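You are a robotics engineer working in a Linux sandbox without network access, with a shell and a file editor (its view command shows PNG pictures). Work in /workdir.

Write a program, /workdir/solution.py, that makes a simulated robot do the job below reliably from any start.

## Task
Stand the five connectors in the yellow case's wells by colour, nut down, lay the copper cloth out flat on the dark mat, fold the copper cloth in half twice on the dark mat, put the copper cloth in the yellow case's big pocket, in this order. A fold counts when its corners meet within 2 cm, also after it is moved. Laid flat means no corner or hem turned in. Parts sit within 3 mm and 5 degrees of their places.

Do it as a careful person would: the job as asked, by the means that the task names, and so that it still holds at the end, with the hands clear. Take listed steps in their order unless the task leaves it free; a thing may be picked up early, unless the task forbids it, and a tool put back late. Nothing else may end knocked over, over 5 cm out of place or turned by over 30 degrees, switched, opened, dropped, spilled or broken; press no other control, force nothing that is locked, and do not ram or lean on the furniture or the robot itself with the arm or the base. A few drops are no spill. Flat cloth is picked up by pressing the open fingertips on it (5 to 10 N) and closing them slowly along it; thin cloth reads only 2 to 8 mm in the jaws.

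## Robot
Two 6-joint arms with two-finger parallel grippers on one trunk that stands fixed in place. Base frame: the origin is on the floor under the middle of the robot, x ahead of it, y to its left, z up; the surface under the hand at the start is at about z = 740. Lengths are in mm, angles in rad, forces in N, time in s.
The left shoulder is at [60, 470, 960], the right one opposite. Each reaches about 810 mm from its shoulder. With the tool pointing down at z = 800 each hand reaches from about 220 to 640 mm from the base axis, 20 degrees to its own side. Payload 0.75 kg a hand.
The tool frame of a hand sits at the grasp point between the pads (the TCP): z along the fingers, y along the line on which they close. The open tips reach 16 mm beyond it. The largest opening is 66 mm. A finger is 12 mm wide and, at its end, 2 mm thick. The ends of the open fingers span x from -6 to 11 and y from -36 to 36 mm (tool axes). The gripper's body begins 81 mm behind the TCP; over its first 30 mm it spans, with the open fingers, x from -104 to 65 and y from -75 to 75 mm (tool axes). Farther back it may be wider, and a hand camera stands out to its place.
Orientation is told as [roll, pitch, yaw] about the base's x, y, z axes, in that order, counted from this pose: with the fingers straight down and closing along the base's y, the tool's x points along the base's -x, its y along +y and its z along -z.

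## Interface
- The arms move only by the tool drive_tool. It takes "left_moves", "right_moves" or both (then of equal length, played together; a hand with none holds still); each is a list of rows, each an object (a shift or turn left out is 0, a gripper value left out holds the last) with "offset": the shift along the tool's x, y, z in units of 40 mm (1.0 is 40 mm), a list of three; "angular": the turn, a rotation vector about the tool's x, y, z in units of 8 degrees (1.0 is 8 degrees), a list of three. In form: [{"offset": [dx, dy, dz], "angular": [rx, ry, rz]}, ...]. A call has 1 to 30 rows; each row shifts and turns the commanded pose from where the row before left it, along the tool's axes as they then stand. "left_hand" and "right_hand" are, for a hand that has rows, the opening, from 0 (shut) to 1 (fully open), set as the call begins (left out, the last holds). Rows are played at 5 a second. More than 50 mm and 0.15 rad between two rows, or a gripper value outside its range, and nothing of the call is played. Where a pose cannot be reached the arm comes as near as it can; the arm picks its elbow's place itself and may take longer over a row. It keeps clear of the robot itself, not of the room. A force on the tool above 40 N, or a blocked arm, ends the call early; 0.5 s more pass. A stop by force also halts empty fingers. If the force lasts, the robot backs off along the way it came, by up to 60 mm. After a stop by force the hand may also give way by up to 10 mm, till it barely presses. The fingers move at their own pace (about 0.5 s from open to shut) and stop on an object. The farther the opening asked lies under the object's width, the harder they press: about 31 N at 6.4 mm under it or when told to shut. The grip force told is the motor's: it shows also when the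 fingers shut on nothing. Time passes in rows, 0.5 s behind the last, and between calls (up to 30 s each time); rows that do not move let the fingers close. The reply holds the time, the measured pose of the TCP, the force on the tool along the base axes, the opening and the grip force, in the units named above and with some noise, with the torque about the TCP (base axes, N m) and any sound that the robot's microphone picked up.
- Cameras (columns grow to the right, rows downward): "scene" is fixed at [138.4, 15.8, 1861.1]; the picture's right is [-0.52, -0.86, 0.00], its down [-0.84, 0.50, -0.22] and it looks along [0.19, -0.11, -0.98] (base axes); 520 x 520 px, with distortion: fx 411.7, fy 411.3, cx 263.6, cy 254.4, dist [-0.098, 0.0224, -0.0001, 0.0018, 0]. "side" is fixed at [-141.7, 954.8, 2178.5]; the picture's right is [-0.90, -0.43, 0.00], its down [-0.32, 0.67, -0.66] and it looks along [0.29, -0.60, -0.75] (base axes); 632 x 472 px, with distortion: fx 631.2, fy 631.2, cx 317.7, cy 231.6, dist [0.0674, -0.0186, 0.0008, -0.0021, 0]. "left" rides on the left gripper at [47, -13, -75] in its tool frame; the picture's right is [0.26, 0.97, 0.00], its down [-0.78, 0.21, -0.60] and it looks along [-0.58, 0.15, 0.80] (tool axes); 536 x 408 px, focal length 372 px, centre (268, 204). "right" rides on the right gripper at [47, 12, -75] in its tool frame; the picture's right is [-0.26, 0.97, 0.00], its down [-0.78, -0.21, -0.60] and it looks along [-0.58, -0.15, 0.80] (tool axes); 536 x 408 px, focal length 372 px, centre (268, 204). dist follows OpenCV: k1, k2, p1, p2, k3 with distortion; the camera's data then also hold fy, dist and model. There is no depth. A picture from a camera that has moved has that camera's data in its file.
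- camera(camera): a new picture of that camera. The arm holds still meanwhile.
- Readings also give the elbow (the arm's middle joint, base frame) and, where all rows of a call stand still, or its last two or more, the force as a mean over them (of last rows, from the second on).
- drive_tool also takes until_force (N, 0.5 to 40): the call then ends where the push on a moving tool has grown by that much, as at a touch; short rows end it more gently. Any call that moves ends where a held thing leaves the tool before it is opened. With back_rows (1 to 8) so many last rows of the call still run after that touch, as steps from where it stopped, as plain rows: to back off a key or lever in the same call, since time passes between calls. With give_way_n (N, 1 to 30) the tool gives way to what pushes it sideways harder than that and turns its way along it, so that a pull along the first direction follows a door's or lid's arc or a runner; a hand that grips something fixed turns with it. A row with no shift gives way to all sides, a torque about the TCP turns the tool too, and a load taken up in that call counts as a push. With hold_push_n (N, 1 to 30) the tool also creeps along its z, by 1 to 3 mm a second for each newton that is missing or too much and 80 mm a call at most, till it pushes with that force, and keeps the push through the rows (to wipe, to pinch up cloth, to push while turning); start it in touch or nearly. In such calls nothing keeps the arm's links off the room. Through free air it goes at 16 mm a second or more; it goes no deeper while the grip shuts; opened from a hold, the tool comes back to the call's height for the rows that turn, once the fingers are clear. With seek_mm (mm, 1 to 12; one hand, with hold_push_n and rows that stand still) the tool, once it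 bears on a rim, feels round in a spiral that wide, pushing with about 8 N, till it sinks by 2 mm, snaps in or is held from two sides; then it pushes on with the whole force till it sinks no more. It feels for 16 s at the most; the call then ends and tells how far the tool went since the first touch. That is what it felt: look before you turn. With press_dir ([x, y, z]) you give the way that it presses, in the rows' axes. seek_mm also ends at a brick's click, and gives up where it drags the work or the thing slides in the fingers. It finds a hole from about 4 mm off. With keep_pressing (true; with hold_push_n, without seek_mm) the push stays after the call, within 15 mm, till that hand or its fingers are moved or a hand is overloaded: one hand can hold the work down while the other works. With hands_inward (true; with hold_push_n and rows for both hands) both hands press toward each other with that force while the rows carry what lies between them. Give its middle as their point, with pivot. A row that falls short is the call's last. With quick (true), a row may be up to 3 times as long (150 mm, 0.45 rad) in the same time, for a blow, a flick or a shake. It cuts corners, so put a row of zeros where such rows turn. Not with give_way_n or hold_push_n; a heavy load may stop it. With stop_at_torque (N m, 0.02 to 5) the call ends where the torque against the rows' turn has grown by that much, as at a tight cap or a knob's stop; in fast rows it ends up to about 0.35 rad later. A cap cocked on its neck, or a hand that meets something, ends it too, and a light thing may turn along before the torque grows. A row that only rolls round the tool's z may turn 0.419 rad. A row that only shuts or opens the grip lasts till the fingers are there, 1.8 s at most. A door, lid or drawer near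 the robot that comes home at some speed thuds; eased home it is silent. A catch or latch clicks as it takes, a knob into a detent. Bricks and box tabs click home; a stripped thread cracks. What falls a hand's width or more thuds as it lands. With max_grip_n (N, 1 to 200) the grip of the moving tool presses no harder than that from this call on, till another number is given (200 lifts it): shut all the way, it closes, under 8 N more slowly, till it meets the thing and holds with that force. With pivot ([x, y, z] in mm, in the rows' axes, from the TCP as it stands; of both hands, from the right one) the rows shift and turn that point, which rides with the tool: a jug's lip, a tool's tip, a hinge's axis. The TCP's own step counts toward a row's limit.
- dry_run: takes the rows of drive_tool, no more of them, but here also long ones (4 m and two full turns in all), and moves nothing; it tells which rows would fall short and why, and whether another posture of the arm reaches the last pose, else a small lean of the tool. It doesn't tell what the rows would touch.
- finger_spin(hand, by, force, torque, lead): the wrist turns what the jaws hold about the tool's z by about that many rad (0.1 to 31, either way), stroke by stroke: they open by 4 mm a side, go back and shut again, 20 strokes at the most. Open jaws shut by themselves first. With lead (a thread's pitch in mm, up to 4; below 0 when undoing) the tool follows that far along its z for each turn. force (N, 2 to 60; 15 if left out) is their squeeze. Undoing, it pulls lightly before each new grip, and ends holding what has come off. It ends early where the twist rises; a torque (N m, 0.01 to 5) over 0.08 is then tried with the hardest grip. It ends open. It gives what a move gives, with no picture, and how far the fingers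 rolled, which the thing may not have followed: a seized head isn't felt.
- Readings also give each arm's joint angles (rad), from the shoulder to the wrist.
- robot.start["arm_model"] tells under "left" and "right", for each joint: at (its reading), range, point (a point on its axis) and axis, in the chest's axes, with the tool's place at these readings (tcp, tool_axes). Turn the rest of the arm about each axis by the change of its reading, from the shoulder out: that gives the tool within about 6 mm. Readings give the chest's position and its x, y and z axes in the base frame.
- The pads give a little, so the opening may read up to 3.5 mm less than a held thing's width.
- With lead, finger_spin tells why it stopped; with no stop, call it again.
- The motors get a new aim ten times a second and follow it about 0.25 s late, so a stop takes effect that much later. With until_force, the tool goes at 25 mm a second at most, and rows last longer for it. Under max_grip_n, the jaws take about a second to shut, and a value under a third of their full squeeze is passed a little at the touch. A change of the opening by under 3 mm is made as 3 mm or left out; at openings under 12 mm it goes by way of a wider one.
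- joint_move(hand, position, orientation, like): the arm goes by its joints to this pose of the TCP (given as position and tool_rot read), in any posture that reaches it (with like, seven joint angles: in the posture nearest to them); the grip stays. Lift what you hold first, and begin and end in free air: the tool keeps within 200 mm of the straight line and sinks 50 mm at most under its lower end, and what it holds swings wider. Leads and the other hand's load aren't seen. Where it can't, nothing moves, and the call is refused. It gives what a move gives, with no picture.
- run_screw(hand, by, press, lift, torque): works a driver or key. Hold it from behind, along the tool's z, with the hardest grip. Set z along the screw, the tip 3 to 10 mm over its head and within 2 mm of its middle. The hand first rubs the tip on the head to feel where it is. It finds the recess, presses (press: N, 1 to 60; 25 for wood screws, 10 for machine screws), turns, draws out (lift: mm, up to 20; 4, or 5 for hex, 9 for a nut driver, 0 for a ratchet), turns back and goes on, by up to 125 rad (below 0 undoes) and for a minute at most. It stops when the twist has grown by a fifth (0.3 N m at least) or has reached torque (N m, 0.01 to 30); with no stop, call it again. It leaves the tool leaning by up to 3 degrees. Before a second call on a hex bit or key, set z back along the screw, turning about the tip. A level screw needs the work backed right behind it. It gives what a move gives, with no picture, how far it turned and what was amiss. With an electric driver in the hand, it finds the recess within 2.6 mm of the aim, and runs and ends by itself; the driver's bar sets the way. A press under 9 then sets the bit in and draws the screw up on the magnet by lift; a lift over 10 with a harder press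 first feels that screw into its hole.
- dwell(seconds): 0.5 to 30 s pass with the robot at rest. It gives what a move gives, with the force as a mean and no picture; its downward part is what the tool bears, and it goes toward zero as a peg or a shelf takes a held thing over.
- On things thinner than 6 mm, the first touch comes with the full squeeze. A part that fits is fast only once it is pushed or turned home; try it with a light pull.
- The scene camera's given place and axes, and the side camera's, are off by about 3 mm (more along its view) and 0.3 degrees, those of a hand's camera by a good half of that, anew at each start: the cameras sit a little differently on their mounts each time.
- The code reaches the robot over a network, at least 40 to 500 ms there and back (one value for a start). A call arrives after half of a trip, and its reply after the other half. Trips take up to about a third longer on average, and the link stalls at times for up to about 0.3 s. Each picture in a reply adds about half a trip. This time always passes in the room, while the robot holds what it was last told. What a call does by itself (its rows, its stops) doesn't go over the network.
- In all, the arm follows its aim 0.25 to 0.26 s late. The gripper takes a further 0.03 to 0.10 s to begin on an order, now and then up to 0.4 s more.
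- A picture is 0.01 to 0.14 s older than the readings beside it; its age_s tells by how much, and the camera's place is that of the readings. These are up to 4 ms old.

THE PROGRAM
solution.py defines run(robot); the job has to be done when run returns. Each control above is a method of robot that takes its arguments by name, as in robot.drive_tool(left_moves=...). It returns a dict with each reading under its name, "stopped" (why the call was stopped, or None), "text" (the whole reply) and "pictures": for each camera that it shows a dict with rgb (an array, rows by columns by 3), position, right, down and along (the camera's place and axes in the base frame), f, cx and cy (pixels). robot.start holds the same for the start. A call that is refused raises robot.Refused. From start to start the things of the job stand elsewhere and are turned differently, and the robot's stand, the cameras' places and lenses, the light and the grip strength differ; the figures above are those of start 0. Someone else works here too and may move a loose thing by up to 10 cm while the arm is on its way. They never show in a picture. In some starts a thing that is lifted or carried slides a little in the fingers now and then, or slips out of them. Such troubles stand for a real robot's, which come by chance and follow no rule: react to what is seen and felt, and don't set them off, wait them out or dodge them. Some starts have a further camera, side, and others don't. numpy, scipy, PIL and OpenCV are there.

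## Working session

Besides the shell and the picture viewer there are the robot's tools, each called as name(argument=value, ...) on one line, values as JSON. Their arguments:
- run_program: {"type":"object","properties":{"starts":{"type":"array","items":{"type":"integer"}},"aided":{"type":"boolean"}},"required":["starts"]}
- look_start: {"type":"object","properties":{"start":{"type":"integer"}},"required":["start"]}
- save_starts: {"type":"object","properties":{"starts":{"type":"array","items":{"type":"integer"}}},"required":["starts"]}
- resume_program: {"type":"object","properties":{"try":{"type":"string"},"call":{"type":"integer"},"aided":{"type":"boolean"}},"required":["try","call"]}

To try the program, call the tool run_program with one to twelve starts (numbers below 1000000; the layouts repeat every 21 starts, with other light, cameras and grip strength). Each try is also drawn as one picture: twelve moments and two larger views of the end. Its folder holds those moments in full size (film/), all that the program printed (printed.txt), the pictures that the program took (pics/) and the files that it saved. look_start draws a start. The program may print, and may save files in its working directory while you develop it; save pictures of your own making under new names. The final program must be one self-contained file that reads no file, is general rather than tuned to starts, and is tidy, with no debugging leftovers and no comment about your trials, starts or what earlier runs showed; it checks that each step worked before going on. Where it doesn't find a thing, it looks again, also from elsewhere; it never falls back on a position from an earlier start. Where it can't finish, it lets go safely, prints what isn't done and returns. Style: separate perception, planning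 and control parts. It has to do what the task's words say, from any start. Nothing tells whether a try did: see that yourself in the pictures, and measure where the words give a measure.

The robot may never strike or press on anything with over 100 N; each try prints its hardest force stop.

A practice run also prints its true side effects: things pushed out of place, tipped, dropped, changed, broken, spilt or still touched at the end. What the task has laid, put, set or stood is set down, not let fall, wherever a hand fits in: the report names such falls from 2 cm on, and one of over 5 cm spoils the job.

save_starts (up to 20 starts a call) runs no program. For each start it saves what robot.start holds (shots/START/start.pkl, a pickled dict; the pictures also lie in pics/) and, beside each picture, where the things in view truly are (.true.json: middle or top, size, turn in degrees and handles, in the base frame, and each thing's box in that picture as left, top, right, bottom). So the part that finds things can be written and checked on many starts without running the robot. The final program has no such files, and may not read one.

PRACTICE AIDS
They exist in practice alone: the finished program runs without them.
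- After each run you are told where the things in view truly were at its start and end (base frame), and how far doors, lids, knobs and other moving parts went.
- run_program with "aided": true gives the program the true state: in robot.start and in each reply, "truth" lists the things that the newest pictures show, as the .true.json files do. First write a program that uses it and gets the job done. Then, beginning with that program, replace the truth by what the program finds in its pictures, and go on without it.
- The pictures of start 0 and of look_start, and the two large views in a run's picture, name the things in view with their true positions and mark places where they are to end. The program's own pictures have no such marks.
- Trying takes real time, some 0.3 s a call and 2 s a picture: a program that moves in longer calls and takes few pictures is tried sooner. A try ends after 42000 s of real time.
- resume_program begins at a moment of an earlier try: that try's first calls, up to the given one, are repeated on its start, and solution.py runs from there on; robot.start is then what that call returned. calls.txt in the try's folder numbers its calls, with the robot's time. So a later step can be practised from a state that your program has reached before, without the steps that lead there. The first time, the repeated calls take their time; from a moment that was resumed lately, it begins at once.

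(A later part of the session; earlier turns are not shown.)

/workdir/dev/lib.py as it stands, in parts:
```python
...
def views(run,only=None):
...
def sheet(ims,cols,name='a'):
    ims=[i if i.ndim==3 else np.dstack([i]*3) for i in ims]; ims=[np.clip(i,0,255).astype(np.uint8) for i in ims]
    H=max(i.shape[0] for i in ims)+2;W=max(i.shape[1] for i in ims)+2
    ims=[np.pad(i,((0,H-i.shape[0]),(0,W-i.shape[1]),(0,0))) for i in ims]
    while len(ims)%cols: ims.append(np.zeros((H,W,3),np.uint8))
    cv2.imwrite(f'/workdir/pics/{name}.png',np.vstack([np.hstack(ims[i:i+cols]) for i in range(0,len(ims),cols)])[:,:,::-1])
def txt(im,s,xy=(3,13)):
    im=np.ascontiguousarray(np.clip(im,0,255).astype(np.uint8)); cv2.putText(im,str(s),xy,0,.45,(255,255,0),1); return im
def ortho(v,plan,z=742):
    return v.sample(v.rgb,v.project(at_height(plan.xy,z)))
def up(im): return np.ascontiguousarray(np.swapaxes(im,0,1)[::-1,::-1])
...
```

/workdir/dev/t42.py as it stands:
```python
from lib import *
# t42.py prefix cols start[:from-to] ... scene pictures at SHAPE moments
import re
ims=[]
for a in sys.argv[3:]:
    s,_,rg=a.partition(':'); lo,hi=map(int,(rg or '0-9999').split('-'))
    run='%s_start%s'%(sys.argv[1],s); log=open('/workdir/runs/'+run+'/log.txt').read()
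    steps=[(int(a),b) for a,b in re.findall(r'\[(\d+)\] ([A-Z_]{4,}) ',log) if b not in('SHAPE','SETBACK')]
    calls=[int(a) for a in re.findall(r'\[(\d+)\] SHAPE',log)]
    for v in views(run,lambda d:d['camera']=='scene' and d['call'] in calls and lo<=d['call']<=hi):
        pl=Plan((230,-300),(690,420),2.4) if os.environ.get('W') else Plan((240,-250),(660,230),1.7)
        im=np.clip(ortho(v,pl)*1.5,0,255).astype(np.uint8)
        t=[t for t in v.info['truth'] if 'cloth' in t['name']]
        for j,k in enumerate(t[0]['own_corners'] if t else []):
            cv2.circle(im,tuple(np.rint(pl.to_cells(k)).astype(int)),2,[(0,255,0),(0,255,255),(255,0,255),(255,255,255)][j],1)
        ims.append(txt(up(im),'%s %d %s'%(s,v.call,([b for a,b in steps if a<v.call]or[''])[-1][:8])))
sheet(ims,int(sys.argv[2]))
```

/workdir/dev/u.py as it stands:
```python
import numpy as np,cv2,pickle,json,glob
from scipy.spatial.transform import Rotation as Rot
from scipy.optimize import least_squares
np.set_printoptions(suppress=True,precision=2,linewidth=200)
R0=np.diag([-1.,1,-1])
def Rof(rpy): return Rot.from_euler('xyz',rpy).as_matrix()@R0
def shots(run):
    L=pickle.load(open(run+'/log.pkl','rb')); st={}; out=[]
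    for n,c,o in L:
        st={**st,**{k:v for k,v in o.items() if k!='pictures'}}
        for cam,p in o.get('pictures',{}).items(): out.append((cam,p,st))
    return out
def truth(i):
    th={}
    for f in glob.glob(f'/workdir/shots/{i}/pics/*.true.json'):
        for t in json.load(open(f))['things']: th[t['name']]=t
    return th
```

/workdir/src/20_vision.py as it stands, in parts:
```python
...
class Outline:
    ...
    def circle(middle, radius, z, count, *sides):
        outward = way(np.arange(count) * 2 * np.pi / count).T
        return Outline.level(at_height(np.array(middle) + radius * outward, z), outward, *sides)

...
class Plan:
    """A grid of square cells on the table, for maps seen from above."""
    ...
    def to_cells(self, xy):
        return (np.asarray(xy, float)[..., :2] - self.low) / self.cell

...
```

View /workdir/pics/a.png

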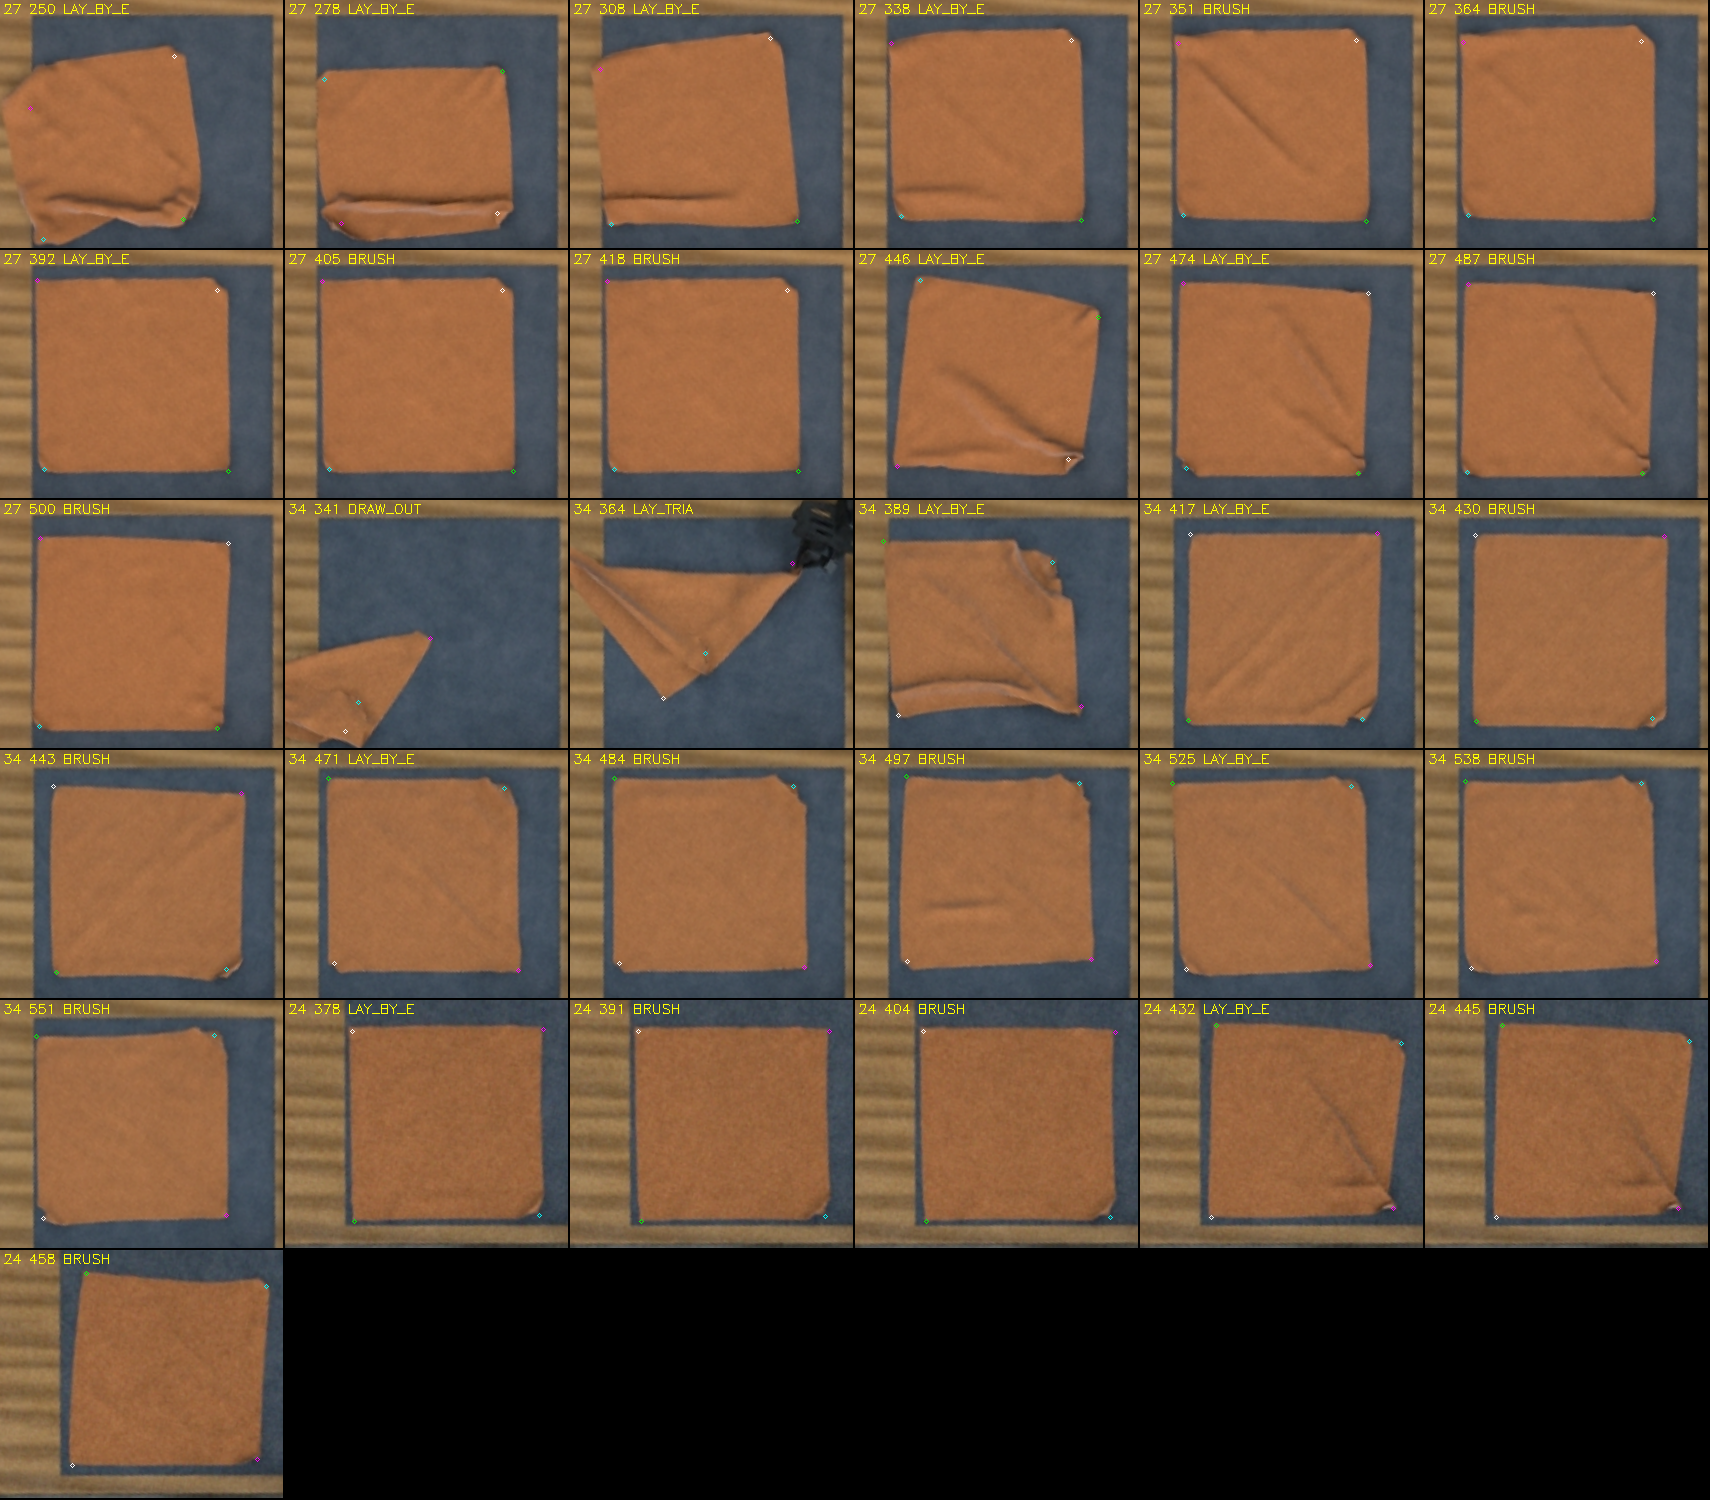

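```bash
cd /workdir/dev; cat > t43.py <<'E'
from lib import *
# t43.py cols run:call,... zoomed ortho scene views round the cloth with true corners
ims=[]
for a in sys.argv[2:]:
    r,cs=a.split(':'); cs=[int(c) for c in cs.split(',')]
    r=r if '_' in r else sorted(glob.glob('/workdir/runs/*_start'+r))[-1].split('/')[-1]
    for v in views(r,lambda d:d['call'] in cs):
        t=[t for t in v.info['truth'] if 'cloth' in t['name']][0]; c=np.array(t['centre'][:2])
        pl=Plan(c-140,c+140,1.0); im=np.clip(ortho(v,pl,747)*1.5,0,255).astype(np.uint8)
        for j,k in enumerate(t['own_corners']): cv2.circle(im,tuple(np.rint(pl.to_cells(k)).astype(int)),2,[(0,255,0),(0,255,255),(255,0,255),(255,255,255)][j],1)
        ims.append(txt(up(im),'%s %s%d'%(r.split('start')[1],v.camera[0],v.call)))
sheet(ims,int(sys.argv[1]))
E
python3 t43.py 5 26:361,382 29:535,556 31:375,396 35:388,409 24:532 33:480; cd ../runs; for s in 24 25 32 34; do grep -B7 -E "out of reach$|no hold|corner is not" 055_start$s/log.txt | cut -c1-170 | grep -v "frame"; done | head -60
```

```text
[284] DRAW_OUT t=483 [467,9] -1
[288] SHAPE 0.472/0.47 true [[389,159,746],[338,378,800],[325,86,761],[437,-14,745]]
  [289] text: ['right hand out of reach, approached as far as the arm can: row 20 (row 20: joint 2 at its end (1 is at the shoulder); short by 38.0 mm and 0.122 rad)']
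   located r[-13,11] rise 30
   [301] touch 38 r miss[0,1,-2] at[407,-16] yaw -12 lean 2
   [303] gaps [0.0] at ['[412,2]'] 
  [306] text: ['right hand out of reach, approached as far as the arm can: row 2 (row 2: joint 2 at its end (1 is at the shoulder); short by 13.0 mm and 0.0 rad)']
   [309] SETBACK a corner is not where it was
--
[532] OPEN_OUT t=952 
   located l[4,-5] rise 0
   [544] touch 38 l miss[4,-2,2] at[384,-132] yaw -50 lean 28
   [546] gaps [2.3] at ['[390,-128]'] 
   took {l:Tip([367,-132],-139,f7)}
[546] DRAW_OUT t=974 [448,-51] -1
[550] SHAPE 0.243/0.24 true [[358,195,741],[396,189,742],[345,177,741],[300,201,742]]
   [550] SETBACK the cloth is out of reach
   [282] touch 38 l miss[0,-5,2] at[294,-115] yaw -94 lean 10
  [283] text: ['left hand out of reach, approached as far as the arm can: row 11 (row 11: joint 2 at its end (1 is at the shoulder); short by 0.0 mm and 0.0 rad)']
   [284] gaps [2.2] at ['[308,-117]'] 
   took {l:Tip([288,-103],176,f14)}
[284] DRAW_OUT t=463 [398,-111] -1
[288] SHAPE 0.231/0.24 true [[404,204,741],[363,234,788],[296,301,746],[322,255,741]]
   located r[6,6] rise 2
   [292] SETBACK the cloth is out of reach
[403] OPEN_OUT t=779 
   located l[-1,2] rise 3
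   [415] touch 38 l miss[3,-3,3] at[333,-115] yaw -44 lean 16
   [417] gaps [2.0] at ['[342,-103]'] 
   took {l:Tip([318,-117],-134,f8)}
[417] DRAW_OUT t=804 [392,-39] -1
[421] SHAPE 0.219/0.23 true [[287,243,773],[378,195,741],[394,223,741],[323,201,741]]
   [421] SETBACK the cloth is out of reach
   located l[0,-6] rise 0
   [298] touch 46 l miss[0,-3,2] at[297,-174] yaw -107 lean 41
   [300] gaps [0.0] at ['[296,-168]'] 
  [301] text: ["left hand out of reach, approached as far as the arm can: row 1 (row 1: the arm can't take that pose from this posture; short by 0.0 mm and 0.052 rad)"]
   located l[-5,-17] rise 0
   [316] touch 56 l miss[2,-3,1] at[296,-186] yaw -104 lean 43
   [318] gaps [0.0] at ['[283,-177]'] 
   [320] SETBACK the fingers get no hold on the cloth
```

View /workdir/pics/a.png

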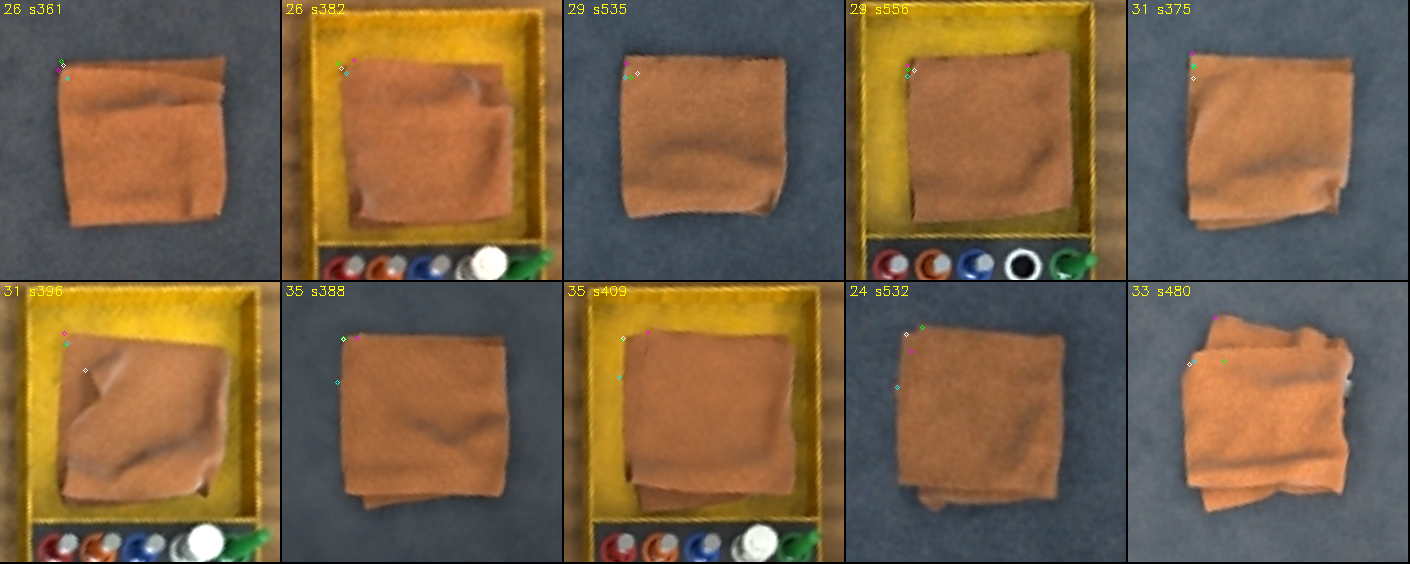

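```bash
cd /workdir/dev; W=1 python3 t42.py 055 6 24:215-345 29:251-340 30:479-570 32:185-300 32:430-520 25:165-300 25:330-420 34:200-300; grep -h -B4 "no second" ../runs/055*/log.txt | grep SHAPE
```

```text
[267] SHAPE 0.462/0.45 true [[549,-168,779],[322,-19,743],[587,111,743],[476,-30,765]]
[295] SHAPE 0.350/0.34 true [[521,-134,780],[386,-30,743],[501,134,747],[429,143,751]]
[520] SHAPE 0.257/0.26 true [[445,55,747],[444,67,747],[540,-96,766],[560,-90,759]]
[229] SHAPE 0.463/0.45 true [[536,-153,779],[428,21,743],[607,212,741],[377,45,743]]
[465] SHAPE 0.493/0.49 true [[305,200,768],[608,180,763],[537,-101,768],[560,187,755]]
```

View /workdir/pics/a.png

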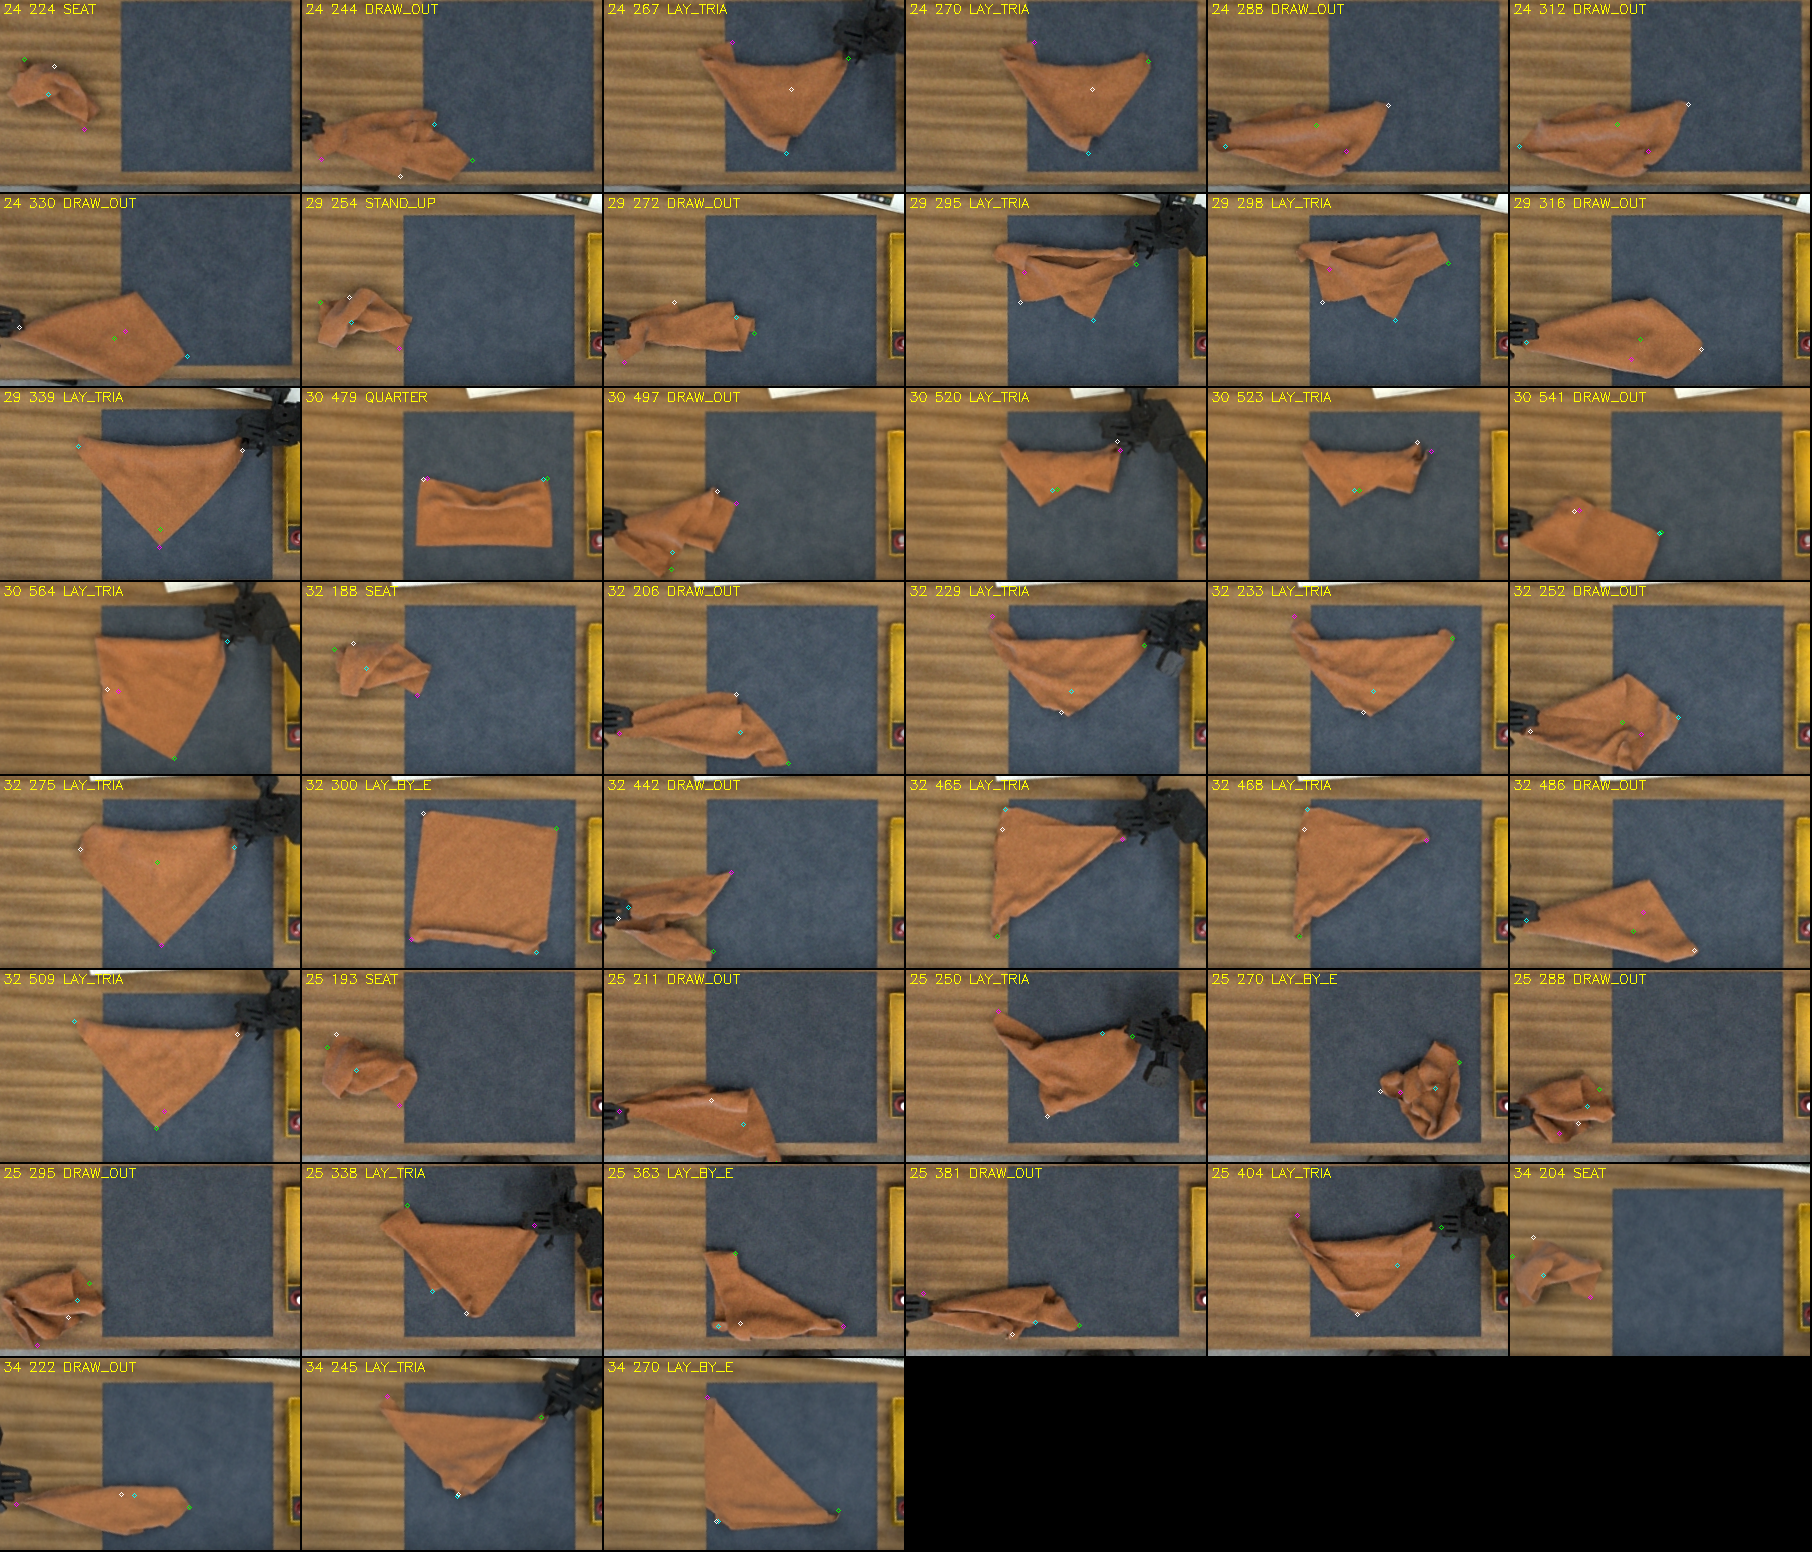

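```bash
cd /workdir/dev; cat t37.py fake.py; cp -r ../src ../old/src_055
```

```text
exec(open('t22.py').read().split("for mat,a in")[0])
lib.hem_near=lambda v,s,z:s
FakeRig.slide=lambda *a:None
_d=FakeRig.drive
for mat,a in (((430,-30),0),((480,-80),3),((480,20),-3),((430,20),0),((480,-30),0),((430,-80),0)):
    j=Job.__new__(Job); j.rig=FakeRig(); j.mat=np.r_[mat,0.]; j.case=j.rig.case=j.mat+(5,-345,0); j.touch=np.array([2.,2.]); c=cloth_place(j.mat)
    F=Folding(j); S=Spreading(j); sq=rect(c,322,322,a)
    for name,f in (('F1',lambda:F.halve(sq)),('F2',lambda:(F.quarter(rect(strip_place(j.mat)+(68,0),163,324,0)),j.park(*HANDS))),('W',lambda:F.stow(rect(packet_place(j.case)+(72,62),163,163,a))),
        ('G',lambda:S.fetch(rect(j.case[:2]+(30,0),150,150,20))),('H',lambda:S.fetch(rect((500,-100),150,150,20)))):
        j.rig.P=dict(PARK); j.rig.log=[]; j.rig.q={}; F.held={}
        try: f()
        except Setback as e: print('SETBACK',e)
        L=j.rig.log
        if L: print(mat,a,name,'room',min(l[0] for l in L),'bad',sum(l[1] for l in L),'jump',max(l[2] for l in L),'posts',min(l[3] for l in L))
        if name+'%d%d'%mat in sys.argv[1:]:
            for l in L: print('    ',str(l).replace(' ',''))
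import sys,pickle,json,glob,os,numpy as np,cv2,traceback
src=open('/workdir/solution.py').read(); G={}; exec(compile(src,'solution.py','exec'),G)
st=pickle.loads(pickle.load(open('/workdir/runs/046_start5/log.pkl','rb'))['check'][60]); rd=st['rig']['readings']
G['Rig'].call=lambda self,c,**a:dict(stopped=None,text='')
print('ok')
```

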